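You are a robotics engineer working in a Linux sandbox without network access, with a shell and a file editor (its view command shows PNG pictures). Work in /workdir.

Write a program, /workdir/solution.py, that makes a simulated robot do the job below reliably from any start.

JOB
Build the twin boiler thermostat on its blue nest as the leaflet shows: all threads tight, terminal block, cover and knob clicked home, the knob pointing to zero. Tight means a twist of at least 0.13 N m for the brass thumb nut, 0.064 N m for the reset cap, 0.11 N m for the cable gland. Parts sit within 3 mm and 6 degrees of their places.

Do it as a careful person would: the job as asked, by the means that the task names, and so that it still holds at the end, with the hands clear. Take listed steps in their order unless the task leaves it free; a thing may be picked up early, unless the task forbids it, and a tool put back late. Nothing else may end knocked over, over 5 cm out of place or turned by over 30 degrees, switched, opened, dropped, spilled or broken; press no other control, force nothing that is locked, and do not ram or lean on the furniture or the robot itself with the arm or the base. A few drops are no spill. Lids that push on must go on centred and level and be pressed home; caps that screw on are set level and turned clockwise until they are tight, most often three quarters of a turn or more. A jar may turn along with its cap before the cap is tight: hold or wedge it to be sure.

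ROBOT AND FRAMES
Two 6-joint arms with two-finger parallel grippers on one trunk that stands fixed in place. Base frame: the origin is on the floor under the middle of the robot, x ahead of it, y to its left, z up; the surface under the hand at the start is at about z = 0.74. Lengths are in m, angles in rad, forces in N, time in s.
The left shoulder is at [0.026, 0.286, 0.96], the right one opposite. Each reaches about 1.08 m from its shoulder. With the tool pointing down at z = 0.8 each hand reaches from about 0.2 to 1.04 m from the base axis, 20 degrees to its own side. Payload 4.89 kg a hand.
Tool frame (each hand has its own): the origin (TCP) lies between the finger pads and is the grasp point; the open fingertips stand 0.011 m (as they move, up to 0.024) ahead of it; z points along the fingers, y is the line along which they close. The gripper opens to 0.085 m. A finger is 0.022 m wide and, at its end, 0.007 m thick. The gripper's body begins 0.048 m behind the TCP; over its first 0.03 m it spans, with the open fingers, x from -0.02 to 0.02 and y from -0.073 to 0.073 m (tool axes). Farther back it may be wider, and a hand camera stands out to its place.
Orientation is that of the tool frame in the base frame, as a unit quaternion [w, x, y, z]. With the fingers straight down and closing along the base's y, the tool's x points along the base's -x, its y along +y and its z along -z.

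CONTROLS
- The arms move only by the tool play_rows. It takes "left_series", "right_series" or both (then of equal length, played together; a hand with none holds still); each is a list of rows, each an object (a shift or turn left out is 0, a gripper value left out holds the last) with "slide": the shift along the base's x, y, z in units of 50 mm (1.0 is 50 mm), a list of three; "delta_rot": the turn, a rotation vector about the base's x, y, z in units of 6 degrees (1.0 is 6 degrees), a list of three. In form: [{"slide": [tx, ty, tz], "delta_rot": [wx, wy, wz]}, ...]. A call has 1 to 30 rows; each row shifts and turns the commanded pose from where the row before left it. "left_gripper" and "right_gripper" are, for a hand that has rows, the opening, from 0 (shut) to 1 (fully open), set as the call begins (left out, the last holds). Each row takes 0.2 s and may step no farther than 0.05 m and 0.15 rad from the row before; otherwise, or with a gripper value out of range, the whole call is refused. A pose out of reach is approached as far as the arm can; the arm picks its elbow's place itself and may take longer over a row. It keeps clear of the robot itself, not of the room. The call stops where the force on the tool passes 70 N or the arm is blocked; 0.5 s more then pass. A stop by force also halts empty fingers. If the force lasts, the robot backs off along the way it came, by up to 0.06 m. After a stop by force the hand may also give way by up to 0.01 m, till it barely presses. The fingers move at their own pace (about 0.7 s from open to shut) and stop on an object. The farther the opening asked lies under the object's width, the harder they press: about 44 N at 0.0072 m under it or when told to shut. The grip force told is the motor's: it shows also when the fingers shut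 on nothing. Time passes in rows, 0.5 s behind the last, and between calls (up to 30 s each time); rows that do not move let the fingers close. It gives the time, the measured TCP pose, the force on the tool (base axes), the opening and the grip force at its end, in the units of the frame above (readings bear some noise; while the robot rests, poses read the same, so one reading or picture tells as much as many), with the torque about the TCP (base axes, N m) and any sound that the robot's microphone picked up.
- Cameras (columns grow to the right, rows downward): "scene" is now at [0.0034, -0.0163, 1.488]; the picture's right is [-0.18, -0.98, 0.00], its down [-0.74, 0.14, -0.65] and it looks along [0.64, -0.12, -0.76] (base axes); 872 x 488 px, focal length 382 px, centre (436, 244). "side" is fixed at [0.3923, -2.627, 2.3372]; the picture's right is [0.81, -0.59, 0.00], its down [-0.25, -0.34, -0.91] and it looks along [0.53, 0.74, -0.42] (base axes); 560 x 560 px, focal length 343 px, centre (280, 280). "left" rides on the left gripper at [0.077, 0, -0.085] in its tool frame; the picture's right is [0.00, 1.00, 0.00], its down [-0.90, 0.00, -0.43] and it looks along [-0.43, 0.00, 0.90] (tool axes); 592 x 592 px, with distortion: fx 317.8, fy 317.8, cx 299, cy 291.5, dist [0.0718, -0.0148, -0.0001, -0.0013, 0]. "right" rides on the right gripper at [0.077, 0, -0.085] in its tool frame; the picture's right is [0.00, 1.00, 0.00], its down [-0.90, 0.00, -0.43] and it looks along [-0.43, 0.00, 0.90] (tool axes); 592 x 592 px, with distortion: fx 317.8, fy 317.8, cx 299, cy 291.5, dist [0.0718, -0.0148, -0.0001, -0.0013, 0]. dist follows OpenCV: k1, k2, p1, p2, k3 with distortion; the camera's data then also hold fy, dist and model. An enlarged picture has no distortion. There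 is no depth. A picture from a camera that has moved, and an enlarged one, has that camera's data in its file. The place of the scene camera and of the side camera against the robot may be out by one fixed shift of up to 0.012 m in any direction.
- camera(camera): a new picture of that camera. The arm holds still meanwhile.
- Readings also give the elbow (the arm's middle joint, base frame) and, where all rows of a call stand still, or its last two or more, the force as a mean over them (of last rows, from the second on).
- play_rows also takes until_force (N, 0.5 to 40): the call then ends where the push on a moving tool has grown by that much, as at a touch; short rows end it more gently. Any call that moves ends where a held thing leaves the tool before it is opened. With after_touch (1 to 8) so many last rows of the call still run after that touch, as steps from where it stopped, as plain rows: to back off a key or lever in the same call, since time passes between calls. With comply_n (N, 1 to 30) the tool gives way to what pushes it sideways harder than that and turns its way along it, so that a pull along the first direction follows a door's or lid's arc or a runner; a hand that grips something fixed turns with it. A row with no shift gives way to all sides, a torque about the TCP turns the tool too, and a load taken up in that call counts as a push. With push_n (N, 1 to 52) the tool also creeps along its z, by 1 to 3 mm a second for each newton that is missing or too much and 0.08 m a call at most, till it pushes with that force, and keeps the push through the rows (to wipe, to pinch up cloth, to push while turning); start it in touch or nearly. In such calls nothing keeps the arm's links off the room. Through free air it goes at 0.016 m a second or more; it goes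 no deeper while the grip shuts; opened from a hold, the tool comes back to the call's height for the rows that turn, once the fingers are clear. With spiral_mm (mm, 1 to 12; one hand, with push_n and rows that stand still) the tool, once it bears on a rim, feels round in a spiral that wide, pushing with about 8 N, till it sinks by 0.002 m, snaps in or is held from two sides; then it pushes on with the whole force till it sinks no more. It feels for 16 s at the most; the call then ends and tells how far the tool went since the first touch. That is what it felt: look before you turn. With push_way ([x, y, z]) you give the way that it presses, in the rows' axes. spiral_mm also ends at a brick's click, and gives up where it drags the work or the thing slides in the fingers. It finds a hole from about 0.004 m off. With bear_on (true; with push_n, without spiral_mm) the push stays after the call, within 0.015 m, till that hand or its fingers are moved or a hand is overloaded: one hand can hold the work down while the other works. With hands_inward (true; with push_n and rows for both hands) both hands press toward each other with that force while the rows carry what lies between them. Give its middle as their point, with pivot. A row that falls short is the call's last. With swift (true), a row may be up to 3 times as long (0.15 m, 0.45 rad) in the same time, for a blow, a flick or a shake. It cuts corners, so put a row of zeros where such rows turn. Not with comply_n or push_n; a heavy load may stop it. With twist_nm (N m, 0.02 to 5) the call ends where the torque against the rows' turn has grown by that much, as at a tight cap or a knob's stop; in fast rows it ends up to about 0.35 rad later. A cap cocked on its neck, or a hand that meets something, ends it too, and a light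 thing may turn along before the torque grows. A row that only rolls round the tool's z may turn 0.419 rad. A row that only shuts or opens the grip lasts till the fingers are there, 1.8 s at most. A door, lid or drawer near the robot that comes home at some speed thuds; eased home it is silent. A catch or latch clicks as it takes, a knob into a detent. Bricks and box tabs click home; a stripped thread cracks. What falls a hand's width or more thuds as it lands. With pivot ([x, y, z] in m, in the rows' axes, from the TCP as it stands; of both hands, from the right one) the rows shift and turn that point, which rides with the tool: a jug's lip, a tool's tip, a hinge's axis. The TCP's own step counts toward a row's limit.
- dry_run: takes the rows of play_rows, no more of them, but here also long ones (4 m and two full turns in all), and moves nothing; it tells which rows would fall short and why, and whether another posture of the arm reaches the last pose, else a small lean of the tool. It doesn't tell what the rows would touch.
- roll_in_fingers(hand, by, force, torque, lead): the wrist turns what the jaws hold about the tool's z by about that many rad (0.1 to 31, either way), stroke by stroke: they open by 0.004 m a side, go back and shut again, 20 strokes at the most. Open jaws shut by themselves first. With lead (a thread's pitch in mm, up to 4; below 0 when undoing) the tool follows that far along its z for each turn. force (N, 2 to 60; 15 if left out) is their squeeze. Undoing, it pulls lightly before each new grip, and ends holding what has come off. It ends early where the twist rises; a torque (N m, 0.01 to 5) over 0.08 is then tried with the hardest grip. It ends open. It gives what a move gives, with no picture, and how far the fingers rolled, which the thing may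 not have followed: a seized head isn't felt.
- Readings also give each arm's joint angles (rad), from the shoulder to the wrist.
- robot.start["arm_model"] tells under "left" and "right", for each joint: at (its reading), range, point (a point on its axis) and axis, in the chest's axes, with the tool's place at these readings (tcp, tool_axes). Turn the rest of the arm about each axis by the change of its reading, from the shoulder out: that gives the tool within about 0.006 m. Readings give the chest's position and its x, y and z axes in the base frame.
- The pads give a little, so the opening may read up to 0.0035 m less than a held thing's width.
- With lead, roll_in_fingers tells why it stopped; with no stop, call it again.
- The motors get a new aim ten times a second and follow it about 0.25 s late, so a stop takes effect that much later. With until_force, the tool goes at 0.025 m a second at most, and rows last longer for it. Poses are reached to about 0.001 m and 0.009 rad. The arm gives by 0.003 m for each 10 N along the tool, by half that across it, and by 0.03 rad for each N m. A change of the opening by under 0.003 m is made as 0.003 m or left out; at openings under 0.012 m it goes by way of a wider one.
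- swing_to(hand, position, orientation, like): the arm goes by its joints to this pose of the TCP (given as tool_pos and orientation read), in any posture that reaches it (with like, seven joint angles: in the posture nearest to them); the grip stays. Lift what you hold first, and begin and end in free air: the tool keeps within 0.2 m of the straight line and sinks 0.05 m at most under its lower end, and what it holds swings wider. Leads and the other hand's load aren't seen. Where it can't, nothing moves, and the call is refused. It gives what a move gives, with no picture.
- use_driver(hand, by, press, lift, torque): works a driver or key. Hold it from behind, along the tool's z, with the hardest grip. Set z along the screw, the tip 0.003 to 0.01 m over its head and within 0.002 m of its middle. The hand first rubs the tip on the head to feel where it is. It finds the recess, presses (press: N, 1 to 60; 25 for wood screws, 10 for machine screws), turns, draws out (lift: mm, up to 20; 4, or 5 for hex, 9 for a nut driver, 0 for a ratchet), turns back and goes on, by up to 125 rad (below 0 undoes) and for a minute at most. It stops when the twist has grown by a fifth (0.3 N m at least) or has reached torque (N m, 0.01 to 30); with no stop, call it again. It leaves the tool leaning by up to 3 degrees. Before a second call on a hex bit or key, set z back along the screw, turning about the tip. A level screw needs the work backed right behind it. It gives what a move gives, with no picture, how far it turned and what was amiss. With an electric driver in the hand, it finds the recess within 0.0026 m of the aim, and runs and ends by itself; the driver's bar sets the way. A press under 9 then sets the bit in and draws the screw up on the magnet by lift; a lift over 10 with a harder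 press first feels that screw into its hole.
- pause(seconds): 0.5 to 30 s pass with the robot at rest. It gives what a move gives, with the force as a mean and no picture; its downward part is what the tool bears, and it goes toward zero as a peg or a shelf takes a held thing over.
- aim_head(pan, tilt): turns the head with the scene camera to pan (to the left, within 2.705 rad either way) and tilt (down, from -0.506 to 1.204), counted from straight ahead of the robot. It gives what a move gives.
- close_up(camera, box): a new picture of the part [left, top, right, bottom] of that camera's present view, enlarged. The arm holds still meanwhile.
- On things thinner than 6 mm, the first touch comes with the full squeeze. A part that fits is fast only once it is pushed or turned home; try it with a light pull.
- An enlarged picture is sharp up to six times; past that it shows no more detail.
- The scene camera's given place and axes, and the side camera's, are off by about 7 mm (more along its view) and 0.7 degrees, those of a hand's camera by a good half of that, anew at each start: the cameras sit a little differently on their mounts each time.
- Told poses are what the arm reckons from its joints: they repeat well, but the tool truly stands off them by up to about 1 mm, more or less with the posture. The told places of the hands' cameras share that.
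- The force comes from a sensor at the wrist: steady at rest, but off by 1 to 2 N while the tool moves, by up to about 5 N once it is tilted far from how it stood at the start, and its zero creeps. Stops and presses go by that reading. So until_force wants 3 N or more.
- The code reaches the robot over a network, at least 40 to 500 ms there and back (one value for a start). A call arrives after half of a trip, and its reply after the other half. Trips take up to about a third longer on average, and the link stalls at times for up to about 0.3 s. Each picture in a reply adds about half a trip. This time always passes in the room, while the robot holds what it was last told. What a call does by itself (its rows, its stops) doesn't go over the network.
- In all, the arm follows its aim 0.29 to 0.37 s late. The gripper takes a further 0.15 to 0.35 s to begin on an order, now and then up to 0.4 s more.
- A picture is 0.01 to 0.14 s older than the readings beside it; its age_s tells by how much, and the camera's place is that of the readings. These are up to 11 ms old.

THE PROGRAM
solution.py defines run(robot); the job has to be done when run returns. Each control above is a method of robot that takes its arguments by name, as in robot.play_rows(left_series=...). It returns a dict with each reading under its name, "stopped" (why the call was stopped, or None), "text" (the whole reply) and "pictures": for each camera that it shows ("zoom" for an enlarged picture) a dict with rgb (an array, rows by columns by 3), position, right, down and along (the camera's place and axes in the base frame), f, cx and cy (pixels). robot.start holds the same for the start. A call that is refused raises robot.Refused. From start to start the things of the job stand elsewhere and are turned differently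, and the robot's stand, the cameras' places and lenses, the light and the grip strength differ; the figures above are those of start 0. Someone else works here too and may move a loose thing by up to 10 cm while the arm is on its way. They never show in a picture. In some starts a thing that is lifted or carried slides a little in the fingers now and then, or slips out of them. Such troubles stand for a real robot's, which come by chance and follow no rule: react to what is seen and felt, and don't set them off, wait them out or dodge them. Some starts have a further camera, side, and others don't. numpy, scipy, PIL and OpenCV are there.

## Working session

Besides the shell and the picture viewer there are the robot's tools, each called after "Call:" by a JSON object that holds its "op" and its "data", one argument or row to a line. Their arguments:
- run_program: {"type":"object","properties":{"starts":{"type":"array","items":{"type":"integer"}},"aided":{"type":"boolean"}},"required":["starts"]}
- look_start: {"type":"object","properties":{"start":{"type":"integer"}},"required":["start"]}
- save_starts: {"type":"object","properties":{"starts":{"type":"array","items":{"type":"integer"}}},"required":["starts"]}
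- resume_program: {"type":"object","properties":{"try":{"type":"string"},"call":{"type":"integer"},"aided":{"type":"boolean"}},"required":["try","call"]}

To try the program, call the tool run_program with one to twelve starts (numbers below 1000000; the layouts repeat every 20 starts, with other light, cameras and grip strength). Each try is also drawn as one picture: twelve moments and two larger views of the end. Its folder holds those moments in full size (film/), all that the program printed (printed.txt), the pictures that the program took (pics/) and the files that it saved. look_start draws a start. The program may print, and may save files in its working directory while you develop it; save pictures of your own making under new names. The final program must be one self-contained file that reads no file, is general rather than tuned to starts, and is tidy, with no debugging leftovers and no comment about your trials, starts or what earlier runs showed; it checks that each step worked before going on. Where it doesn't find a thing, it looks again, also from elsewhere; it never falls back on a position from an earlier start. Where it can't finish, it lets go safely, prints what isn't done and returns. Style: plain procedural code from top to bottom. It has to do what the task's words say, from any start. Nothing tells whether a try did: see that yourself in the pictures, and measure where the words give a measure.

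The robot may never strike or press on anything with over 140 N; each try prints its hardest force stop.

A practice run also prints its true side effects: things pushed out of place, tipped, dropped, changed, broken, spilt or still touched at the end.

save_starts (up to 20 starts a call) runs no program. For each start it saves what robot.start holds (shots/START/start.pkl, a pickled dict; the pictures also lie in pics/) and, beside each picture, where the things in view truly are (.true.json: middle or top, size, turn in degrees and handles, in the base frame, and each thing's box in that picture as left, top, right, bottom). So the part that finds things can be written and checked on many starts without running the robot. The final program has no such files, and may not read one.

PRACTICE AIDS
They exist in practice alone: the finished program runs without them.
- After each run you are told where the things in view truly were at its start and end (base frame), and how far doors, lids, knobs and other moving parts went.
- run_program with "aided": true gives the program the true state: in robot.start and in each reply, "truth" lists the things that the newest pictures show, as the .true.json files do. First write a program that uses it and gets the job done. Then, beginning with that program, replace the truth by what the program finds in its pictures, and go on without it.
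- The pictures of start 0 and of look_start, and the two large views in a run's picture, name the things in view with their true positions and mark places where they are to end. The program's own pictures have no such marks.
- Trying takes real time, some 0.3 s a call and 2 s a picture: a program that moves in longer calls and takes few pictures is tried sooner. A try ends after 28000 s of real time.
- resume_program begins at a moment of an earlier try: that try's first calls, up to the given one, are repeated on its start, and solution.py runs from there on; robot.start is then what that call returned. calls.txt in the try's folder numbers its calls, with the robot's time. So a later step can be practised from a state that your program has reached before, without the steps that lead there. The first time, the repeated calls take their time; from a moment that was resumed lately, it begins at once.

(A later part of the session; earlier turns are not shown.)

```bash
cd /workdir; cat src/50_find.py src/55_bench.py
```

```text
# ---------------------------------------------------------------- searching pictures for a model

DIRECTIONS = 8
COLOURS = ('blue', 'red', 'green', 'brass', 'copper', 'cream', 'white', 'grey', 'steel', 'dark', 'bench', 'paper')
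PALE = ('cream', 'white', 'grey', 'steel', 'dark', 'paper')
CREAM = {camera: np.array([225.0, 215.0, 187.0]) for camera in MOUNT_ERROR}


def edge_maps(view, slack):
    """For each direction of edge, how clearly (in per cent) one runs within slack pixels; shrunk by half the slack."""
    if view.whole is not None:
        lines = cv2.dilate(view.lines, np.ones((slack + 3, slack + 3)))[::slack // 2, ::slack // 2]
        return edge_maps(view.whole, slack) >> lines.astype(np.int8)
    if slack in view.cache:
        return view.cache[slack]
    tensor, size, maps = gradients(view.rgb, 0.8 if slack <= 2 else 1.5), 2 * slack - 1, []
    for a in 2 * np.pi * np.arange(DIRECTIONS) / DIRECTIONS:
        power = np.maximum(tensor @ np.float32([1.8 * np.cos(a), 1.8 * np.sin(a), -0.8]), 0)
        clear = cv2.dilate(power / (power + 15 ** 2), np.ones((size, size)))[::slack // 2, ::slack // 2]
        maps.append((100 * cv2.blur(clear, (3, 3)) - 50 * cv2.blur(clear, (15, 15))).astype(np.int8))
    return view.cache.setdefault(slack, np.array(maps)) if slack > 2 else np.array(maps)


def taken_maps(view):
    """For each of COLOURS, the pixels in which a known thing accounts for it; at half size."""
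    return np.unpackbits(view.taken, axis=0, count=len(COLOURS)).view(np.int8)


def ramp(x, zero, one):
    return np.clip((x - zero) / (one - zero), 0, 1)


def colour_maps(view):
    """For each of COLOURS, how much (in per cent) each pixel looks like it; at half size."""
    if view.whole is not None:
        return colour_maps(view.whole) >> taken_maps(view)
    if 'colours' not in view.cache:
        cream = CREAM[view.camera]
        soft = np.log(cv2.blur(view.rgb, (3, 3))[::2, ::2] / cream.astype(np.float32) + 0.037)
        a, b, light = soft[..., 0] - soft[..., 1], soft[..., 2] - soft[..., 1], soft.mean(axis=2)
        blue = ramp(b - a, 0.35, 0.6)
        neutral = ramp(b, -0.02, 0.05) * ramp(a, 0.15, 0.05) * (1 - blue)
        maps = {'blue': blue,
                'red': ramp(a, 0.3, 0.55) * ramp(b + 0.45 * a, -0.08, 0.06),
                'green': ramp(a + b, -0.6, -0.9) * ramp(a, -0.3, -0.5),
                'brass': ramp(b, -0.22, -0.4) * ramp(a, -0.2, -0.05) * ramp(a + 0.35 * b, 0.12, 0.02),
                'copper': ramp(a, 0.12, 0.28) * ramp(b + 0.45 * a, 0, -0.1) * ramp(a + 0.35 * b, 0, 0.1),
                'cream': ramp(light, -0.8, -0.45) * ramp(np.abs(a) + np.abs(b), 0.24, 0.14),
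                'white': ramp(light, -0.7, -0.35) * ramp(np.abs(a) + np.abs(b - 0.06), 0.24, 0.14),
                'grey': neutral * ramp(light, -1.7, -1.2),
                'steel': neutral,
                'dark': ramp(light, -1.0, -1.4) * ramp(b, -0.1, -0.02) * (1 - blue),
                'bench': ramp(a + b, -0.04, -0.14) * ramp(light, -0.3, -0.6),
                'paper': ramp(a + b, -0.14, -0.04) * ramp(light, -1.3, -0.8)}
        view.cache['colours'] = np.array([100 * maps[colour] for colour in COLOURS], np.int8)
    return view.cache['colours']


def spread_directions(count):
    height, around = 1 - (2 * np.arange(count) + 1) / count, np.pi * (3 - np.sqrt(5)) * np.arange(count)
    return np.column_stack([np.sqrt(1 - height ** 2) * np.cos(around), np.sqrt(1 - height ** 2) * np.sin(around), height])


SIGHTS = spread_directions(200)


def template(model, sight):
    """What shows from one of the standard directions: edge samples with tangents, then surface samples with colours."""
    if sight not in model.templates:
        eye = model.middle + SIGHTS[sight] * (0.3 + model.radius)
        edges = facing_edges(model, eye)
        edges = edges[~hidden(model, model.points[edges], eye)]
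        lengths = np.cumsum(model.weights[edges] * np.linalg.norm(np.cross(model.tangents[edges], SIGHTS[sight]), axis=1))
        edges = edges[np.searchsorted(lengths, (np.arange(120) + 0.5) / 120 * lengths[-1])]
        skin = np.flatnonzero(model.normals @ SIGHTS[sight] > 0.25)
        skin = skin[::len(skin) // 300 + 1]
        skin = skin[~hidden(model, model.skin[skin], eye)]
        skin = skin[np.linspace(0, len(skin) - 1, 60).astype(int)]
        paints = np.argmax(model.colours[skin, None] == COLOURS, axis=1)
        model.templates[sight] = np.block([[model.points[edges].T, model.skin[skin].T],
                                           [model.tangents[edges].T, np.tile(paints, (3, 1))]]).astype(np.float32)
    return model.templates[sight]


def summed(maps, layers, u, v, offsets):
    """Means over each row of samples with the samples moved by each offset, and the share of them that lies in the maps."""
    rows, columns = maps.shape[1:]
    valid = (u > 1) & (u < columns - 2) & (v > 1) & (v < rows - 2)
    places = np.where(valid, (layers * rows + (v + 0.5).astype(int)) * columns + (u + 0.5).astype(int), -maps.size)
    maps.flat[0] = 0
    sums = [maps.take(places + offset, mode='clip').sum(axis=1, dtype=np.int32) for offset in np.round(offsets).astype(int) @ [1, columns]]
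    return np.column_stack(sums) / (100 * u.shape[1]), valid.mean(axis=1, keepdims=True)


def scan(model, poses, view, shrink, maps, offsets, stride):
    """How well the model's edges, and its colours, agree with a picture's maps, for each pose under each offset."""
    local, n = (inverse(eye_pose(view)) @ poses).astype(np.float32), 120 // stride
    rots = local[:, :3, :3]
    middles = rots @ model.middle + local[:, :3, 3]
    sights, which = np.unique(np.argmin((middles[:, None] @ rots)[:, 0] @ SIGHTS.T, axis=1), return_inverse=True)
    samples = np.array([template(model, sight)[:, ::stride] for sight in sights])[which]
    points, tangents = rots @ samples[:, :3] + local[:, :3, 3:], rots @ samples[:, 3:, :n]
    x, y = points[:, 0] / points[:, 2], points[:, 1] / points[:, 2]
    across = np.arctan2(x[:, :n] * tangents[:, 2] - tangents[:, 0], tangents[:, 1] - y[:, :n] * tangents[:, 2])
    u, v = x * float(view.f) + float(view.centre[0]), y * float(view.f) + float(view.centre[1])
    bins = np.round(across / np.pi * DIRECTIONS).astype(int) % DIRECTIONS
    return (summed(maps[0], bins, u[:, :n] / shrink, v[:, :n] / shrink, offsets / shrink),
            summed(maps[1], samples[:, 3, n:].astype(int), u[:, n:] / 2, v[:, n:] / 2, offsets / 2))


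def square_of_shifts(radius, step, heights=(0.0,)):
    steps = np.arange(-round(radius / step), round(radius / step) + 1) * step
    return np.array([(x, y, z) for x in steps for y in steps for z in heights])


def ranked(model, poses, views, slack, shifts=np.zeros((1, 3)), stride=1):
    """Each pose under its best shift, those that agree best with the pictures first."""
    poses = np.asarray(poses)
    sums, counts = np.zeros((2, len(poses), len(shifts)), np.float32), np.zeros((2, len(poses), 1), np.float32)
    for view in views:
        middles = apply(inverse(eye_pose(view)), poses[:, :3, :3] @ model.middle + poses[:, :3, 3])
        near = np.flatnonzero(inside(view, pixels(view, middles), -0.5 * model.radius * view.f / 0.4) & (middles[:, 2] > 0.05))
        if not len(near):
            continue
        middle = middles[near].mean(axis=0)
        offsets = pixels(view, middle + shifts @ eye_pose(view)[:3, :3]) - pixels(view, middle)
        shrink = 2 ** int(np.clip(np.round(np.log2(slack * view.f / middle[2])), 1, 5) - 1)
        maps = edge_maps(view, 2 * shrink), colour_maps(view)
        for some in np.array_split(near, len(near) // 1000 + 1):
            for i, (means, shares) in enumerate(scan(model, poses[some], view, shrink, maps, offsets, stride)):
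                sums[i, some] += means
                counts[i, some] += shares
    scores = sums[0] / (counts[0] + 0.3) + 0.6 * sums[1] / (counts[1] + 0.3)
    best = np.argsort(-scores.max(axis=1))[:25000]
    poses = poses[best].astype(float)
    poses[:, :3, 3] += shifts[scores[best].argmax(axis=1)]
    return poses


def best_shift(model, poses, views, radius, step):
    return ranked(model, poses, views, 0.7 * step, square_of_shifts(radius, step))[0]


def share_in_view(view, model, pose):
    local = apply(inverse(eye_pose(view)) @ pose, model.cloud[::len(model.cloud) // 40 + 1])
    return np.mean(inside(view, pixels(view, local)))


def sampled_skin(view, model, pose, others):
    """Pixel places and colours of some of the model's surface samples that this picture shows."""
    local = inverse(eye_pose(view)) @ pose
    skin = np.flatnonzero(dot(model.normals, unit(inverse(local)[:3, 3] - model.skin)) > 0.3)
    skin = skin[::len(skin) // 400 + 1]
    skin = skin[unblocked(view, model, pose, model.skin[skin], others)]
    return pixels(view, apply(local, model.skin[skin])), model.colours[skin]


def colour_score(kind, pose, views, others):
    """How far the pictures show a part's colours where they should be; small patches count for more than their size.
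    A part without a telling colour, which mirrors its surroundings, gets a middling score."""
    if kind.mark[0] is None:
        return 0.5
    sums, counts = np.zeros(len(COLOURS)), np.zeros(len(COLOURS))
    for view in views:
        uv, colours = sampled_skin(view, kind.model, pose, others)
        layers, (columns, rows) = np.argmax(colours[:, None] == COLOURS, axis=1), np.round(uv / 2).astype(int).T
        np.add.at(sums, layers, colour_maps(view)[layers, rows, columns] / 100)
        np.add.at(counts, layers, 1)
    return np.sum(sums / np.sqrt(counts + 1e-9)) / (np.sqrt(counts).sum() + 1)


def unexplained(view, known):
    """The picture with the colours and edges that the known things account for toned down."""
    taken, lines = np.zeros(colour_maps(view).shape, np.uint8), np.zeros(view.rgb.shape[:2], np.uint8)
    for model, pose in known + view.blockers:
        local = inverse(eye_pose(view)) @ pose
        middle = apply(local, model.middle)
        if model is BACK_PANEL or not inside(view, pixels(view, middle), -2 * view.f * model.radius / max(middle[2], 0.05)):
            continue
        for corners, paint in zip(model.slabs, model.paints):
            hull = cv2.convexHull(np.round(pixels(view, apply(local, corners)) / 2).astype(np.int32))
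            cv2.fillConvexPoly(taken[COLOURS.index(paint)], hull, 1)
        uv = pixels(view, apply(local, model.points[facing_edges(model, inverse(local)[:3, 3])]))
        columns, rows = np.round(uv[inside(view, uv)]).astype(int).T
        lines[rows, columns] = 1
    pale, grow = [COLOURS.index(colour) for colour in PALE], 2 * int(view.f / 900 + 1) + 1
    taken[pale] = taken[pale].max(axis=0)
    taken = np.array([cv2.dilate(mask, np.ones((grow, grow))) for mask in taken])
    return SimpleNamespace(**{**vars(view), 'whole': view, 'lines': lines, 'taken': np.packbits(taken, axis=0)})


def colour_spots(views, colour, size, heights, low, high):
    """Places over a part of the bench where the pictures agree on this colour."""
    pitch, layer = max(3 * MM, size / 4), COLOURS.index(colour)
    columns, rows = ((high - low) / pitch).astype(int) + 1
    votes = np.zeros((len(heights), rows, columns, 2), np.float32)
    for view in views:
        taken = taken_maps(view)
        shown = cv2.dilate(colour_maps(view.whole)[layer] * (1 - taken[layer]) / np.float32(100), np.ones((3, 3)))
        layers = np.dstack([shown, np.maximum(1 - 0.8 * taken.max(axis=0), shown)]).astype(np.float32)
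        lens = np.array([[view.f, 0, view.centre[0]], [0, view.f, view.centre[1]], [0, 0, 2]])
        for vote, height in zip(votes, heights):
            plane = (inverse(eye_pose(view)) @ cell.nest @ frame(pos=(*low, height)))[:3, [0, 1, 3]] * [pitch, pitch, 1]
            vote += cv2.warpPerspective(layers, lens @ plane, (columns, rows), flags=cv2.INTER_LINEAR | cv2.WARP_INVERSE_MAP)
    agreed = votes[..., 0] / (votes[..., 1] + 0.1 + 0.05 * min(len(views), 10))
    agreed = np.array([cv2.GaussianBlur(level, (0, 0), size / pitch / 3) for level in agreed])
    levels, j, i = np.nonzero(agreed > max(0.2, 0.4 * agreed.max()))
    places, strength = np.column_stack([low[0] + i * pitch, low[1] + j * pitch, heights[levels]]), agreed[levels, j, i]
    spots = []
    while len(places) and len(spots) < np.clip(0.25 / size, 6, 24):
        spots.append(places[strength.argmax()])
        distance = np.linalg.norm(places - spots[-1], axis=1)
        keep = distance > max(6 * MM, size * 0.6)
        places, strength = places[keep], (strength * np.where(distance < 20 * MM + size, 0.88, 1))[keep]
    return apply(cell.nest, np.reshape(spots, (-1, 3)))


def orientations(kind, anyhow):
    """Ways in which a part of this kind is likely to lie; with anyhow, all ways."""
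    model, tilts = kind.model, np.radians(np.arange(0, 181, 3))
    gap = np.clip(model.radius / 7, 3.5 * MM, 12 * MM) * (1.5 if anyhow else 1)
    ups = np.column_stack([np.sin(tilts), 0 * tilts, np.cos(tilts)]) if kind.round else spread_directions(2000)
    leans = np.arccos(np.clip((ups @ kind.rests.T).max(axis=1), -1, 1))
    ups = np.concatenate([kind.rests, ups[np.argsort(leans)][:np.sum(anyhow | (leans < kind.lean))]])
    rots, chosen = np.array([aligning(up, UP) for up in ups]), []
    while len(rots):
        chosen.append(rots[0])
        moves = (rots - rots[0]) @ (model.corners - model.middle)[::len(model.corners) // 60 + 1].T
        rots = rots[np.linalg.norm(moves, axis=1).max(axis=1) > gap]
    spins = np.array([turn(UP * yaw) for yaw in np.linspace(0, 2 * np.pi, round(2 * np.pi * model.radius / gap), endpoint=False)])
    return np.concatenate([spins[:1 if kind.round and abs(rot[2, 2]) > 0.999 else None] @ rot for rot in chosen])


def apart(kind, a, b):
    """The farthest that a corner of the part's box lies from itself between two poses, turns that change nothing aside."""
    corners = np.array([kind.model.low, kind.model.high, kind.model.middle + [0, 0, kind.model.radius / 2]])
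    corners, turns = (corners * [0, 0, 1], kind.turns[:1]) if kind.round else (corners, kind.turns)
    return min(np.linalg.norm(apply(a @ turned, corners) - apply(b, corners), axis=1).max() for turned in turns)


def overlap(model, pose, things):
    """How deep the model reaches into the bench or any of these things."""
    points = apply(pose, model.cloud[::len(model.cloud) // 300 + 1])
    depths = [-clearance(other, apply(inverse(place), points), MM).min() for other, place in things]
    return max([cell.table - points[:, 2].min(), *depths])


def candidates(kind, views, low, high, known, anyhow):
    """Poses in which a part of this kind may lie on a part of the bench, the likeliest first."""
    model, (colour, size, marks) = kind.model, kind.mark
    rots = orientations(kind, anyhow)
    rots, marks = np.repeat(rots, len(marks), axis=0), np.tile(marks, (len(rots), 1))
    drops = dot(rots[:, 2], marks) - np.min(rots[:, 2] @ model.corners.T, axis=1)
    skyline = skylines(known, model.radius)[0] - cell.table if anyhow else np.zeros(GRID_SIZE)
    rises, step = np.minimum(skyline, 0.16) + 0.016, np.clip(size / 5, 2.5 * MM, 5 * MM)
    x, y = np.meshgrid(np.arange(low[0], high[0], 9 * MM), np.arange(low[1], high[1], 9 * MM))
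    region = apply(cell.nest, np.column_stack([x.ravel(), y.ravel(), 0 * x.ravel()]))
    if colour:
        heights = np.arange(max(drops.min() - size / 4, 2 * MM), drops.max() + rises[grid_index(region)].max(), max(4 * MM, size / 2))
        spots = colour_spots(views, colour, size, heights, low, high)
        shifts = square_of_shifts(max(size / 3, step), step, (-step, 0, step))
    else:
        spots = region + (drops[0] + rises[grid_index(region)][:, None] - 0.016) * UP
        spots = np.unique(np.concatenate([spots, region + drops[0] * UP]), axis=0)
        rots, drops, shifts = rots[:1], drops[:1], square_of_shifts(3 * MM, 3 * MM, (0, 3 * MM))
    for other, place in known:
        spots = spots[clearance(other, apply(inverse(place), spots), MM) > -MM]
    air = spots[:, None, 2] - cell.table - drops
    i, j = np.nonzero((air > -6 * MM - size / 2) & (air < rises[grid_index(spots)][:, None]))
    poses = np.tile(np.eye(4, dtype=np.float32), (len(i), 1, 1))
    poses[:, :3, :3] = rots.astype(np.float32)[j]
    poses[:, :3, 3] = spots[i] - dot(rots, marks[:, None])[j] - np.minimum(air[i, j, None], 0) * UP
    if len(poses) * len(shifts) > 25000:
        poses = ranked(model, poses, views, 2.2 * step, stride=3)[:25000 // len(shifts)]
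    return ranked(model, poses, views, step, shifts) if len(poses) else []


def views_of(model, pose, views, count=7):
    """The pictures that show most of a thing."""
    shares = np.array([share_in_view(view, model, pose) for view in views])
    return [views[i] for i in np.argsort(-shares, kind='stable')[:count] if shares[i] > 0.25]


def judged(kind, pose, views, known, reach):
    """The pose fitted to the pictures, and how well they bear it out; zero if they don't."""
    near = views_of(kind.model, pose, views)
    pose, edges = fit_pose(kind.model, pose, near, reach, [0.005] * 3 + [0.15] * 3, known)
    colours = colour_score(kind, pose, near, known)
    likely = edges > 0.15 and colours > 0.2 and overlap(kind.model, pose, known) < 4 * MM
    return SimpleNamespace(pose=pose, edges=edges, colours=colours, score=(edges + 0.5 * colours) * likely)


def flipped(kind, pose, flip):
    """The pose with the part turned about its own middle."""
    return pose @ frame(turn(flip), kind.model.middle - turn(flip) @ kind.model.middle)


def polished(kind, fit, views, known):
    """The best of a fit, of its close neighbours and of the same turned end for end."""
    model, step, fits = kind.model, np.clip(kind.model.radius / 15, MM, 3 * MM), [fit]
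    wobbles = [np.zeros(3), *(sign * 2.5 * step / model.radius * axis for axis in np.eye(3) for sign in (-1, 1))]
    for flip in kind.flips:
        poses = [flipped(kind, flipped(kind, fit.pose, flip), wobble) for wobble in wobbles]
        shifts = square_of_shifts(3 * step, step, step * np.arange(-2, 3))
        fits.append(judged(kind, ranked(model, poses, views_of(model, fit.pose, views), step, shifts)[0], views, known, 2 * step))
    return max(fits, key=lambda other: other.score)


def search(kind, views, low, high, known, anyhow=False):
    """The fit of a part of this kind that lies on a part of the bench and isn't among the known things, or None."""
    tried, fits = [], []
    for pose in candidates(kind, [unexplained(view, known) for view in views], low, high, known, anyhow)[:1000]:
        if all(apart(kind, pose, other) > 0.6 * kind.model.radius for other in tried):
            tried.append(pose)
            fits.append(judged(kind, pose, views, known, np.clip(kind.model.radius / 6, 3 * MM, 8 * MM)))
            if len(fits) >= (4 if any(fit.score and fit.edges > 0.4 for fit in fits) else 10):
                break
    best = max(fits, key=lambda fit: fit.score, default=None)
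    if best and best.score:
        best = polished(kind, best, views, known)
        return best if best.edges > 0.33 else None
    return None


# ---------------------------------------------------------------- the bench and the cameras' true places


def find_nest(view):
    """The nest's pose from one picture, or None."""
    x, y = np.meshgrid(np.arange(0.2, 1.2, 0.004), np.arange(-0.9, 0.9, 0.004))
    places = np.stack([x, y, np.full_like(x, cell.table + 0.02)], axis=-1)
    uv = pixels(view, apply(inverse(eye_pose(view)), places))
    blue = lookup(colour_maps(view)[COLOURS.index('blue')] / np.float32(100), np.clip(uv / 2, -1, 1000)) * inside(view, uv)
    density = cv2.GaussianBlur(blue, (0, 0), 8) - cv2.GaussianBlur(blue, (0, 0), 24)
    for _ in range(3):
        seed = places.reshape(-1, 3)[density.argmax()] - 0.02 * UP
        density[np.linalg.norm(places - seed, axis=-1) < 0.15] = -1
        poses = [frame(turn(UP * yaw), seed) for yaw in np.radians(np.arange(-170, -10, 4))]
        pose = best_shift(NEST, poses, [view], 0.05, 0.005)
        pose, score = fit_pose(NEST, pose, [view], 8 * MM, [0.01, 0.01, 0.0001, 0.001, 0.001, 0.05])
        if score > 0.35:
            return pose
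    return None


def set_nest(pose):
    cell.nest = pose
    cell.fixtures = {name: (model, pose @ place) for name, (model, place) in FIXTURES.items()}
    cell.walls = [(LEAFLET_ROOM, pose), (BACK_PANEL, pose)]


def calibrate(hand, views):
    """Find where the hand's camera sits on its mount, from its pictures of the fixtures.
    Gives the nest's pose and how well the pictures bear it out."""
    spread = np.array([0.006] * 3 + [0.008] * 3 + [0.02, 0.02, 0.0005, 0.0005, 0.0005, 0.03])

    def locate(x, match):
        return inverse(match.view.told @ twist(x[:6])) @ cell.nest @ twist(x[6:]) @ match.place

    def matched(view, model, place, pose, reach):
        match = match_edges(view, model, pose, reach)
        if match:
            match.place = place
        return match

    matches, x = [], np.zeros(12)
    for view in views:
        if share_in_view(view, NEST, cell.nest) > 0.6:
            pose = best_shift(NEST, [cell.nest], [view], 0.03, 0.003)
            pose, score = fit_pose(NEST, pose, [view], 5 * MM, [0.01] * 3 + [0.02] * 3)
            if score > 0.3:
                matches.append(matched(view, NEST, at(), pose, 0.7 * MM))
    if not matches:
        return cell.nest, 0.0
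    for width in (20, 8, 3, 1.5):
        x = solve(matches, locate, x, spread, width * MM)
    for reach in (4, 2, 1, 0.7):
        MOUNT_ERROR[hand], nest = twist(x[:6]), cell.nest @ twist(x[6:])
        matches = [matched(view, model, place, nest @ place, reach * MM) for view in views for model, place in FIXTURES.values()
                   if share_in_view(view, model, nest @ place) > 0.3]
        matches = [match for match in matches if match]
        x = solve(matches, locate, x, spread, reach * MM / 2.2)
    MOUNT_ERROR[hand] = twist(x[:6])
    return cell.nest @ twist(x[6:]), edge_score(matches, lambda match: locate(x, match)) if matches else 0.0


def balance(hand, views):
    """Note how the holders' cream looks to this camera."""
    samples = []
    for view in views:
        for model, pose in cell.fixtures.values():
            uv, colours = sampled_skin(view, model, pose, [])
            columns, rows = np.round(uv[colours == 'cream']).astype(int).T
            samples.append(view.rgb[rows, columns].astype(float))
        view.cache.pop('colours', None)
    samples = np.concatenate(samples)
    clear = samples[(samples.max(axis=1) < 250) & (samples.min(axis=1) > 90)]
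    if len(clear) > 50:
        CREAM[hand] = np.median(clear / clear[:, 1:2], axis=0) * np.median(samples[:, 1])


def find_leaflet(views):
    """The pose of the leaflet's stand."""
    pose = cell.nest @ at(0, 245)
    for x, y, yaw in ((20, 8, 2.5), (4, 2, 0.5)):
        poses = [pose @ at(i * x, j * y, 0, np.radians(k * yaw)) for i in range(-10, 11) for j in range(-8, 9) for k in range(-8, 9)]
        pose = ranked(LEAFLET_FOOT, poses, views, y * MM, stride=2)[0]
    return ranked(LEAFLET, [pose @ at(x) for x in range(-48, 49, 3)], views, 5 * MM)[0]
```

```bash
cd /workdir; cat src/60_plan.py src/80_job.py
```

```text
# ---------------------------------------------------------------- choosing grasps and places to put things down

FIELD_LOW, FIELD_STEP, FIELD_SIZE = np.array([-76.0, 0.0, -170.0]), np.array([1.0, 0.5, 1.0]), np.array([194, 184, 208])
ROOMY = 10.0


def padded_boxes(gap, closed):
    """The gripper's boxes, with a safety margin around all but the fingers."""
    boxes = gripper_boxes(gap, closed)
    boxes[2:] += [-2, 2, -2, 2, -2, 2]
    return boxes


@lru_cache(maxsize=3)
def gripper_field(gap, closed):
    """Distances, in tenths of a millimetre, from all that the gripper sweeps as it comes in along its z and closes."""
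    grid = [low + step * np.arange(size) for low, step, size in zip(FIELD_LOW, FIELD_STEP, FIELD_SIZE)]
    field = np.full(FIELD_SIZE, 10 * ROOMY, np.int8)
    for x0, x1, y0, y1, _, z1 in padded_boxes(gap, closed):
        x, y, z = (np.clip(10 * np.maximum(low - values, values - high), -50, 10 * ROOMY).astype(np.int8)
                   for values, low, high in zip(grid, (x0, y0, -1000), (x1, y1, z1)))
        np.minimum(field, np.maximum(np.maximum(x[:, None, None], y[:, None]), z), out=field)
    return field


def room_for_gripper(tools, gap, closed, points):
    """For each tool pose, how far (mm) the gripper stays from these points on its way in."""
    field, room = gripper_field(gap, closed), np.full(len(tools), ROOMY)
    if not len(points):
        return room
    scale, points = (1 / (MM * FIELD_STEP)), np.column_stack([points, np.ones(len(points))]).T.astype(np.float32)
    for first in range(0, len(tools), 20):
        local = (np.linalg.inv(tools[first:first + 20])[:, :3] * scale[:, None]).astype(np.float32) @ points
        np.abs(local[:, 1], out=local[:, 1])
        x, y, z = (np.clip(local[:, i] + np.float32(0.5 - FIELD_LOW[i] / FIELD_STEP[i]), 0, FIELD_SIZE[i] - 1).astype(np.int32)
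                   for i in range(3))
        room[first:first + 20] = field.take((x * FIELD_SIZE[1] + y) * FIELD_SIZE[2] + z).min(axis=1) / 10
    return room


def room_over_table(tools, gap, closed):
    """For each tool pose, how far (mm) the gripper stays above the bench."""
    boxes, up = padded_boxes(gap, closed), tools[:, 2, None, :3]
    lowest = np.minimum(up[..., 0] * boxes[:, 0], up[..., 0] * boxes[:, 1]) - np.abs(up[..., 1]) * boxes[:, 3] + up[..., 2] * boxes[:, 5]
    return (tools[:, 2, 3] - cell.table) / MM + lowest.min(axis=1)


def points_near(things, place, reach):
    """Surface points of these things within reach of a place, thinned out with the distance."""
    points = np.concatenate([np.zeros((0, 3))] + [apply(pose, model.cloud) for model, pose in things])
    distance = np.linalg.norm(points - place, axis=1)
    points, size = points[distance < reach], np.where(distance < 0.06, 1.5 * MM, 5 * MM)[distance < reach]
    points, size = points[np.argsort(-points[:, 2])], size[np.argsort(-points[:, 2])]
    cells = (points / size[:, None] + 2000).astype(np.int64) @ [1, 2 ** 14, 2 ** 28]
    return points[np.unique(cells, return_index=True)[1]]


def pinch_grasps(kind, spot):
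    """Tool poses that take a part by one of its pinches, in the part's frame: (pose, cost, lean away from the part's z)."""
    found = []
    for tilt, roll, aim in product(np.radians([-7, 7, *range(-180, 180, 15)]), (0,) if kind.round else (0, np.pi), spot.aims):
        rot = turn([0, tilt, 0]) @ DOWN @ turn([0, 0, roll])
        middle = np.array([aim, 0, spot.patch[:, 2].mean()])
        local = (spot.patch - middle) @ rot
        square = abs(np.sin(2 * tilt)) < 0.01
        depths = (3.5, 4.5, 5.5, 6.5, 8, 10, 13, 17, 22, 28) if square else (3.7, 4.5, 6.5, 9, 13, 18, 26)
        for side in (0,) if square or spot.width > 50 else (0, -6, 6):
            under = local[np.abs(local[:, 0] - side) < 10.1]
            for depth in (12, 20) if spot.width > 50 else depths:
                tip = under[:, 2].min() + depth
                pressed = under[under[:, 2] < tip - 0.4]
                if tip < under[:, 2].max() + 8:
                    pose = spot.place @ frame(rot, (middle + rot @ [side, 0, tip - fingertip(spot.width)]) * MM)
                    lever = np.linalg.norm(apply(spot.place, (middle + rot @ pressed.mean(axis=0)) * MM)[:2]) / MM
                    hold = 8 / min(depth, 20) + 5 / np.clip(np.linalg.norm(np.ptp(pressed, axis=0)), 1, 20)
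                    lean = np.pi if spot.makeshift else angle(pose[:3, 2], -UP)
                    found.append((pose, hold + lever / 25 + abs(side) / 15 + 4 * spot.makeshift, lean))
    return found


def grasps_of(kind):
    """All grasps of a kind of part in which the gripper touches it with the pads alone."""
    if kind.grasps is None:
        rows = []
        for spot in kind.pinches:
            grasps = pinch_grasps(kind, spot)
            room = room_for_gripper(np.array([g[0] for g in grasps]), spot.width + 6, spot.width + 3, kind.model.cloud)
            rows += [(*grasp, spot.width) for grasp, free in zip(grasps, room) if free >= 0.9]
        kind.grasps = SimpleNamespace(**dict(zip(('poses', 'costs', 'leans', 'widths'), map(np.array, zip(*rows)))))
    return kind.grasps


def levelled(kind, pose):
    """The same pose, with a round part rolled so that its y lies level, or along the nest's if it stands upright."""
    if not kind.round:
        return pose
    axis = pose[:3, 2]
    y = unit(np.cross(UP, axis)) if abs(axis[2]) < 0.99 else unit(np.cross(axis, cell.nest[:3, 0]))
    return frame(np.column_stack([np.cross(y, axis), y, axis]), pose[:3, 3])


def stop_at(pose, base=None, seat=False, drop=0.0, slack=0.0):
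    """A place for a part. base: the fixture that it is to go into or onto there. drop: how far it may still sink when let go.
    slack: for the place where it lies now, how deep it may seem to reach into its neighbours on the way out."""
    return SimpleNamespace(pose=pose, base=base, seat=seat, drop=drop, slack=slack, costs=None)


def base_things(name):
    """A fixture and the parts that are built onto it."""
    built = [(part.kind.model, part.pose) for part in cell.parts if part.seated and name == 'nest']
    return [cell.fixtures[name], *built] if name else []


def on_nest(part, height=0.0):
    """Whether a loose part lies on the nest or close up to it, reaching higher than height."""
    points = apply(inverse(cell.nest) @ part.pose, part.kind.model.cloud)
    return np.any((np.abs(points[:, 0]) < 0.112) & (np.abs(points[:, 1]) < 0.046) & (points[:, 2] > height))


def tools_at(kind, grasps, stop):
    """The tool's poses at a stop, for each grasp and each turn of the part."""
    return (levelled(kind, stop.pose) @ kind.turns)[None] @ grasps.poses[:, None]


def rate_stop(kind, grasps, stop, things, maps):
    """Note at a stop, for each hand, grasp and turn of the part, what it costs to be there."""
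    poses = tools_at(kind, grasps, stop)
    stop.costs = np.full((2, *poses.shape[:2]), np.inf, np.float32)
    points = points_near(things, apply(stop.pose, kind.model.middle), 0.19 + kind.model.radius)
    most_lean = np.pi if not stop.seat else 0.01 if kind.name in THREADS or kind.name in CLICKS else 0.27
    lift = frame(np.zeros((3, 3)), max(0.09, (kind.model.high[2] + 0.05) * bool(stop.base)) * UP) - frame(np.zeros((3, 3)))
    for width in np.unique(grasps.widths):
        wanted = (grasps.widths == width) & (grasps.leans <= most_lean)
        i, j = np.nonzero(wanted[:, None] & (poses[..., 2, 2] < -0.45))
        room = room_over_table(poses[i, j], width + 6, width + 3)
        i, j, room = i[room > 1], j[room > 1], room[room > 1]
        tools, costs = poses[i, j], []
        for hand in SIDE:
            joints, able, balls = posture(hand, tools)
            able &= posture(hand, tools + lift)[1] & posture(hand, tools @ at(z=-85))[1]
            able &= np.all(balls[..., 2] > maps[1][grid_index(balls)] + ARM_RADIUS + 0.01, axis=1)
            strain = 0.06 * joints[:, 5] ** 2 + 0.3 / np.maximum(joints[:, 2], 0.1) + 2 * np.maximum(joints[:, 2] - 2.3, 0)
            costs.append(np.where(able, strain + 3 * (1 + tools[:, 2, 2]) + 0.1 * (hand != cell.working), np.inf))
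        tried = np.isfinite(costs).any(axis=0)
        room[tried] = np.minimum(room[tried], room_for_gripper(tools[tried], width + 6, width + 3, points))
        stop.costs[:, i, j] = np.array(costs) + np.where(room >= 1, 1.5 / np.clip(room, 1, 7), np.inf)
    stop.costs += 8 * stop.seat * grasps.leans[:, None] + 0.5 * (not stop.base)


def part_passes(model, pose, way, things, margin):
    """Whether a part can go from this pose along way, for 0.12 m, without coming nearer to these things than margin."""
    points = points_near(things, apply(pose, model.middle) + 0.06 * way, model.radius + 0.07)
    moved = np.concatenate([points - way * k for k in np.arange(0.003, 0.12, 0.006)])
    return not len(points) or clearance(model, apply(inverse(pose), moved), margin + MM).min() > margin


def way_out(kind, stop, tool_pose, width, others):
    """A direction in which the gripper can take the part away from a stop (or, turned about, bring it there), or None."""
    back, points = -tool_pose[:3, 2], points_near(others, tool_pose[:3, 3], 0.25)
    flat = unit(back * [1, 1, 0])
    around = [thing for thing in others if not any(thing[1] is pose for _, pose in base_things(stop.base))]
    for way in [UP] + ([back, unit(flat + 0.3 * UP)] if stop.slack and back[2] < 0.98 else []):
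        swept = np.array([shifted(tool_pose, way * k) for k in np.arange(0.004, 0.12, 0.006)])
        if room_for_gripper(swept, width + 6, width + 3, points).min() > 0.5 \
                and part_passes(kind.model, stop.pose, way, around, -stop.slack if stop.slack else 1.5 * MM):
            return way
    return None


def free_spots(things, count=7):
    """Places on the bench that lie far from everything, in the order of their room."""
    x, y = np.meshgrid(np.arange(-0.46, 0.461, 0.01), np.arange(-0.13, 0.221, 0.01))
    places = apply(cell.nest, np.column_stack([x.ravel(), y.ravel(), 0 * x.ravel()]))
    heights = skylines(things, 0)[0]
    room = cv2.distanceTransform(np.uint8(heights < cell.table + MM), cv2.DIST_L2, 5)[grid_index(places)] * GRID
    room, spots = np.minimum(room, y.ravel() - BENCH_FRONT) - 0.05 * np.abs(x.ravel()), []
    for _ in range(count):
        spots.append(places[room.argmax()])
        room[np.linalg.norm(places - spots[-1], axis=1) < 0.13] = -1
    return spots


def resting_stops(kind, things):
    """The kind's empty holders, and poses on free spots of the bench."""
    stops = [stop_at(shifted(cell.fixtures[name][1] @ place, 2.5 * MM * UP), name, drop=2.5 * MM) for name, place in kind.holders]
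    stops = [stop for stop in stops if overlap(kind.model, stop.pose, [t for t in things if t is not cell.fixtures[stop.base]]) < 0.5 * MM]
    for spot, up in product(free_spots(things), kind.stands):
        for yaw in [0] if kind.round and up[2] == 1 else np.arange(0, 2 * np.pi, np.pi / 4):
            rot = cell.nest[:3, :3] @ turn(UP * yaw) @ aligning(unit(up), UP)
            pose = frame(rot, spot - (rot @ kind.model.middle) * [1, 1, 0] - (kind.model.corners @ rot[2]).min() * UP)
            points = points_near(things, spot, kind.model.radius + 0.03)
            if not len(points) or clearance(kind.model, apply(inverse(pose), points), 0.012).min() > 0.01:
                stops.append(stop_at(pose))
    return stops


def cheapest_chain(kind, stops, goals):
    """The cheapest chain of moves from the first stop to one of the goals: [(from, to, hand, grasp)], and its cost."""
    best = np.array([stop.costs.min(axis=2) for stop in stops], np.float32).reshape(len(stops), -1)
    costs = np.tile(grasps_of(kind).costs, 2).astype(np.float32) + 4
    totals, chains, open_ones = np.where(np.arange(len(stops)) == 0, 0, np.inf), {0: []}, np.ones(len(stops), bool)
    while np.isfinite(totals[open_ones]).any():
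        here = np.where(open_ones, totals, np.inf).argmin()
        if any(stops[here] is goal for goal in goals):
            return chains[here], totals[here]
        open_ones[here] = False
        moves = best + (best[here] + costs)
        for there in np.flatnonzero(totals[here] + moves.min(axis=1) < totals):
            totals[there] = totals[here] + moves[there].min()
            chains[there] = chains[here] + [(stops[here], stops[there], *divmod(moves[there].argmin(), len(costs) // 2))]
    return None, np.inf


def checked_move(kind, chain, things):
    """The first move of a chain if every move's ways in and out are free; what is not free is struck off."""
    moves, grasps = [], grasps_of(kind)
    for source, target, hand, grasp in chain:
        ends = []
        for stop in (source, target):
            tools = tools_at(kind, grasps, stop)
            pose = tools[grasp, stop.costs[hand, grasp].argmin()]
            way = way_out(kind, stop, pose, grasps.widths[grasp], things)
            if way is None:
                alike = (tools[..., :3, 2] @ pose[:3, 2] > 0.995) & (tools[..., :3, 0] @ pose[:3, 0] > 0.96)
                stop.costs[:, alike] = np.inf
                return None
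            ends.append((pose, way))
        (take, way), (leave, _) = ends
        moves.append(SimpleNamespace(hand=list(SIDE)[hand], width=grasps.widths[grasp], take=take, way=way, leave=leave,
                                     wanted=leave @ inverse(take) @ source.pose, target=target))
    return moves[0]


def plan_move(part, goals, things):
    """The next move that takes a part toward one of the goals, by way of other stops where need be; or None."""
    kind, grasps, maps = part.kind, grasps_of(part.kind), skylines(things, 0.005)
    stops = [stop_at(part.pose, 'nest' if on_nest(part, ON_NEST[2, 3]) else part.base, slack=1.2 * MM * (1 + part.stuck)), *goals]
    rate_stop(kind, grasps, stops[0], things, maps)
    for hand, pose in part.shunned:
        alike = np.abs(np.einsum('gtij,ij->gtj', tools_at(kind, grasps, stops[0])[..., :3, :3], pose[:3, :3])).min(axis=2) > 0.93
        stops[0].costs += 4 * alike * np.where(np.array(list(SIDE)) == hand, 1, 0.5)[:, None, None]
    if not np.isfinite(stops[0].costs).any():
        return None
    for direct in (True, False):
        stops += [] if direct else resting_stops(kind, things)
        for stop in stops:
            if stop.costs is None:
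                rate_stop(kind, grasps, stop, things, maps)
        for _ in range(60):
            chain, cost = cheapest_chain(kind, stops, goals)
            if chain is None or direct and cost > 16:
                break
            move = checked_move(kind, chain, things)
            if move:
                return move
    return None


def plan_for_held(part, things):
    """A move that puts the held part down, as it now sits between the fingers, in a holder or on the bench; or None."""
    grasps = SimpleNamespace(poses=inverse(part.in_hand)[None], widths=np.array([part.width]), leans=np.zeros(1))
    stops, maps, hand = resting_stops(part.kind, things), skylines(things, 0.005), list(SIDE).index(part.hand)
    for stop in stops:
        rate_stop(part.kind, grasps, stop, things, maps)
    stop = min(stops, key=lambda other: other.costs[hand].min(), default=None)
    if stop is None or np.isinf(stop.costs[hand].min()):
        return None
    return SimpleNamespace(wanted=tools_at(part.kind, grasps, stop)[0, stop.costs[hand, 0].argmin()] @ part.in_hand, target=stop)


# ---------------------------------------------------------------- the job


def move_away(part, place):
    """A move that takes a part into a holder, or else onto the bench away from place; or None."""
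    things = obstacles(part)
    stops = [stop for stop in resting_stops(part.kind, things) if np.linalg.norm((stop.pose[:3, 3] - place)[:2]) > 0.14]
    for goals in ([stop for stop in stops if stop.base], [stop for stop in stops if not stop.base]):
        plan = plan_move(part, goals, things) if goals else None
        if plan:
            return plan
    return None


def next_move(parts, seat):
    """The part to move next, and how: first what lies on the nest, then one of these parts, else what hems them in."""
    for other in loose_parts():
        plan = not any(other is part for part in parts[:1]) and on_nest(other) and move_away(other, cell.nest[:3, 3])
        if plan:
            return other, plan
    for part in parts:
        plan = plan_move(part, [stop_at(seat, 'nest', True)], obstacles(part))
        if plan:
            return part, plan
    points = apply(parts[0].pose, parts[0].kind.model.cloud[::5])
    others = [other for other in loose_parts() if other is not parts[0]]
    gaps = [clearance(other.kind.model, apply(inverse(other.pose), points), 0.07).min() for other in others]
    for i in np.argsort(gaps)[:np.sum(np.array(gaps) < 0.07)]:
        plan = move_away(others[i], points.mean(axis=0))
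        if plan:
            return others[i], plan
    return None, None


def build_in(kind, seat):
    """Do one step of the leaflet. Tells whether a part of this kind now sits in that seat."""
    wanted, searches = [part for part in cell.parts if part.kind is kind and not part.seated], 0
    for _ in range(20):
        for part in cell.parts:
            if part.pose is None and part.near is not None:
                look_for(part)
        parts = sorted([part for part in wanted if part.pose is not None], key=lambda part: (part.base is None, -part.touched))
        part, plan = next_move(parts, seat) if parts else (None, None)
        if plan is None:
            searches += 1
            if searches > 3:
                return False
            if parts:
                parts[0].stuck += 1
                lose(parts[0])
            look_for((parts or wanted)[0])
        elif take(part, plan) and put(part, plan) and part.seated:
            return True
        if cell.held is not None:
            set_aside(cell.held)
    return False


def run(robot):
    cell.robot, cell.reading, done = robot, dict(robot.start), 0
    try:
        if not survey_bench():
            print('The nest was not found.')
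        while cell.parts and done < len(STEPS) and build_in(KINDS[STEPS[done][0]], cell.nest @ ON_NEST @ STEPS[done][1]):
            done += 1
    except robot.Refused as refusal:
        print('The robot refused a call:', refusal)
        if cell.held is not None:
            set_aside(cell.held)
    travel(cell.working, park_pose(cell.working))
    if done < len(STEPS):
        print('Not done:', ', '.join(name for name, _ in STEPS[done:]))
    for doubt in cell.doubts:
        print('Not sure to be done:', doubt)
    if done == len(STEPS) and not cell.doubts:
        print('The thermostat is built.')
```

```bash
cd /workdir; cat src/65_look.py
```

```text
# ---------------------------------------------------------------- keeping track of the parts

OUTLOOKS = {0: [(x, 20) for x in (-400, -150, 100, 350)], 90: [(x, -40) for x in (330, 0, -350)],
            180: [(x, 20) for x in (-400, -150, 100, 350)]}
UPSIDE_DOWN = np.array([np.pi, 0, 0])


def new_part(kind):
    """near: where it was last, while its pose is unknown. shunned: grasps that failed. touched: when it was last handled."""
    return SimpleNamespace(kind=kind, pose=None, base=None, seated=False, near=None, tumbled=False, shunned=[],
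                           misses=0, stuck=0, slides=0, jams=0, presses=0, touched=0.0)


def loose_parts():
    return [part for part in cell.parts if part.pose is not None and not part.seated]


def lose(part):
    """Give up on where a part was thought to be."""
    part.near, part.pose, part.base = apply(part.pose, part.kind.model.middle), None, None
    part.misses += 1


def refit(kind, pose, views, reach, spread, others=()):
    """As fit_pose, but a round part keeps its roll."""
    new, score = fit_pose(kind.model, pose, views, reach, spread, others)
    return (frame(aligning(pose[:3, 2], new[:3, 2]) @ pose[:3, :3], new[:3, 3]) if kind.round else new), score


def settled(kind, pose):
    """The pose set exactly on one of the part's flat sides if it stands that way on the bench, and whether it does."""
    up = max(np.eye(3), key=lambda axis: abs(axis @ pose[2, :3]))
    up = pose[:3, :3] @ up * np.sign(up @ pose[2, :3])
    on_bench = apply(pose, kind.model.corners)[:, 2].min() < cell.table + 1.8 * MM
    if not on_bench or angle(up, UP) > min(0.1, 1.2 * MM / kind.model.radius) or kind.round and abs(pose[2, 2]) < 0.9:
        return pose, False
    pivot = frame(pos=apply(pose, kind.model.middle))
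    pose = pivot @ frame(aligning(up, UP)) @ inverse(pivot) @ pose
    return shifted(pose, (cell.table - apply(pose, kind.model.corners)[:, 2].min()) * UP), True


def relocate(part, views, reach, least, flips=()):
    """Fit a part, where it was last seen or flipped there, to new pictures. Tells whether they bear it out."""
    kind, others, fits = part.kind, obstacles(part), []
    for flip in (np.zeros(3), *flips):
        pose, flat = settled(kind, flipped(kind, part.pose, flip))
        height, tilt = 0.0001 if flat or part.base else 0.001, 0.002 if flat else 0.04
        pose, score = refit(kind, pose, views, reach, [0.003, 0.003, height, tilt, tilt, 0.08], others)
        fits.append((score - 0.06 * flip.any(), pose))
    score, pose = max(fits, key=lambda fit: fit[0])
    there = score > least and colour_score(kind, pose, views, others) > 0.15
    if there:
        part.pose = pose
    return there


def outlook(hand, target, distance, heading, slant=32):
    """A viewpoint onto target, with the heading against the nest's x; angles in degrees."""
    heading = np.arctan2(cell.nest[1, 0], cell.nest[0, 0]) + np.radians(heading)
    return good_viewpoint(hand, target, distance, heading, np.radians(slant))


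def nearest_hands(place):
    return sorted(SIDE, key=lambda hand: np.linalg.norm(place - arm_base(hand)) - 0.15 * (hand == cell.working))


def bench_pictures():
    """Pictures of the whole bench from three directions, new ones each time, and closer ones of the nest."""
    views, swing, cell.looks = [], (0, 35, -35, 18, -18)[cell.looks % 5], cell.looks + 1
    for hand, (heading, places) in product(SIDE, OUTLOOKS.items()):
        for x, y in places:
            poses = {other: outlook(other, (cell.nest @ at(x + swing, y))[:3, 3], 0.385, heading + swing) for other in SIDE}
            able = [other for other in list(SIDE)[::1 if x < 0 else -1] if poses[other] is not None]
            if able[:1] == [hand] and travel(hand, poses[hand], FULL_GAP):
                views += [hand_picture(hand, column, 206, 158) for column in (158, 434)]
        for model, place in (cell.fixtures['nest'], cell.fixtures['rack']):
            pose = outlook(hand, apply(place, model.middle), 0.27, heading + swing, 35)
            if pose is not None and travel(hand, pose, FULL_GAP):
                views.append(picture_of(hand, apply(place, model.corners), 0.015))
                break
    return views


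def pictures_around(place, radius):
    """Pictures of a part of the bench from three or four directions, new ones each time."""
    views, headings, cell.looks = [], [37 * cell.looks + turned for turned in (0, 90, 180, 270)], cell.looks + 1
    for hand in nearest_hands(place):
        poses = {heading: outlook(hand, place, 0.19 + 0.9 * radius, heading) for heading in headings if len(views) < 3}
        poses = [(posture(hand, pose[None])[0][0, 5], heading, pose) for heading, pose in poses.items() if pose is not None]
        for _, heading, pose in sorted(poses, key=lambda entry: entry[0]):
            if travel(hand, pose, FULL_GAP):
                views.append(picture_of(hand, [place], 1.1 * radius))
                headings.remove(heading)
    return views


def take_stock(views, low, high, wanted=None):
    """Check the loose parts that these pictures show well, and search a part of the bench for the missing ones."""
    for part in loose_parts():
        model, others = part.kind.model, obstacles(part)
        near = [view for view in views_of(model, part.pose, views)
                if len(sampled_skin(view, model, part.pose, others)[0]) > 0.2 * min(len(model.skin), 1000)]
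        if len(near) > 1 and not relocate(part, near, 3 * MM, 0.33):
            lose(part)
    for part in 2 * cell.parts:
        if part.pose is None and part is not wanted:
            fit = search(part.kind, views, low, high, obstacles())
            part.pose = fit and fit.pose


def look_for(part):
    """Look again for a part, however it lies: around where it was last, then over the whole bench."""
    fits = []
    for radius in (0.13, 0.24, None) if part.near is not None and part.misses < 4 else (None,):
        if radius:
            place = part.near * [1, 1, 0] + (cell.table + 0.02) * UP
            views, middle = pictures_around(place, radius), apply(inverse(cell.nest), place)[:2]
            low, high = np.maximum(middle - radius, WHOLE_BENCH[0]), np.minimum(middle + radius, WHOLE_BENCH[1])
        else:
            views, (low, high) = bench_pictures(), WHOLE_BENCH
        take_stock(views, low, high, part)
        for anyhow in (False, True):
            if not anyhow or part.tumbled or not any(fit.edges > 0.6 for fit in fits):
                fit = search(part.kind, views, low, high, obstacles(), anyhow)
                fits += [SimpleNamespace(pose=fit.pose, edges=fit.edges, score=fit.score - 0.05 * anyhow)] if fit else []
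        if any(fit.edges > 0.5 for fit in fits):
            break
    part.pose, part.near = max(fits, key=lambda fit: fit.score).pose if fits else None, None


def sight_nest():
    """Find the nest roughly with the head's camera, then with a hand's. Gives the head's picture, or None."""
    for pan in (None, 0, 0.5, -0.5):
        if pan is not None:
            travel('left', park_pose('left'))
            order('aim_head', pan=pan, tilt=0.85)
            order('camera', camera='scene')
        scene = make_view(cell.reading['pictures']['scene'], 'scene')
        nest = find_nest(scene)
        if nest is None:
            continue
        set_nest(nest)
        for hand, heading in product(nearest_hands(nest[:3, 3]), (90, 45, 135)):
            pose = outlook(hand, nest[:3, 3], 0.45, heading)
            seen = find_nest(hand_picture(hand, 296, 200, 200)) if pose is not None and travel(hand, pose, FULL_GAP) else None
            if seen is not None and angle(seen[:3, 0], nest[:3, 0]) < 0.3:
                set_nest(seen)
                return scene
    return None


def survey_bench():
    """Find the nest, calibrate the hands' cameras on it, and find the leaflet and the parts. Tells whether that worked."""
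    scene, views = sight_nest(), []
    if scene is None:
        return False
    for _ in range(3):
        views += bench_pictures()
        nests, scores = zip(*[calibrate(hand, [view for view in views if view.camera == hand]) for hand in SIDE])
        if min(scores) > 0.35:
            break
    else:
        return False
    mean = (nests[0] + nests[1]) / 2
    set_nest(frame(turn(UP * np.arctan2(mean[1, 0], mean[0, 0])), (*mean[:2, 3], cell.table)))
    for hand, seen in zip(SIDE, nests):
        cell.offset[hand] = cell.nest[:3, 3] - seen[:3, 3]
        cell.drift[hand] = cell.drift[hand] + cell.offset[hand]
        own = [view for view in views if view.camera == hand]
        for view in own:
            view.told = shifted(view.told, cell.offset[hand])
            view.blockers = [(model, shifted(pose, cell.offset[hand])) for model, pose in view.blockers]
        balance(hand, own)
    cell.walls = [(LEAFLET, find_leaflet([*views, scene])), (BACK_PANEL, cell.nest)]
    cell.parts = [new_part(kind) for kind in KINDS.values() for name, _ in STEPS if name == kind.name]
    take_stock(views, *WHOLE_BENCH)
    return True
```

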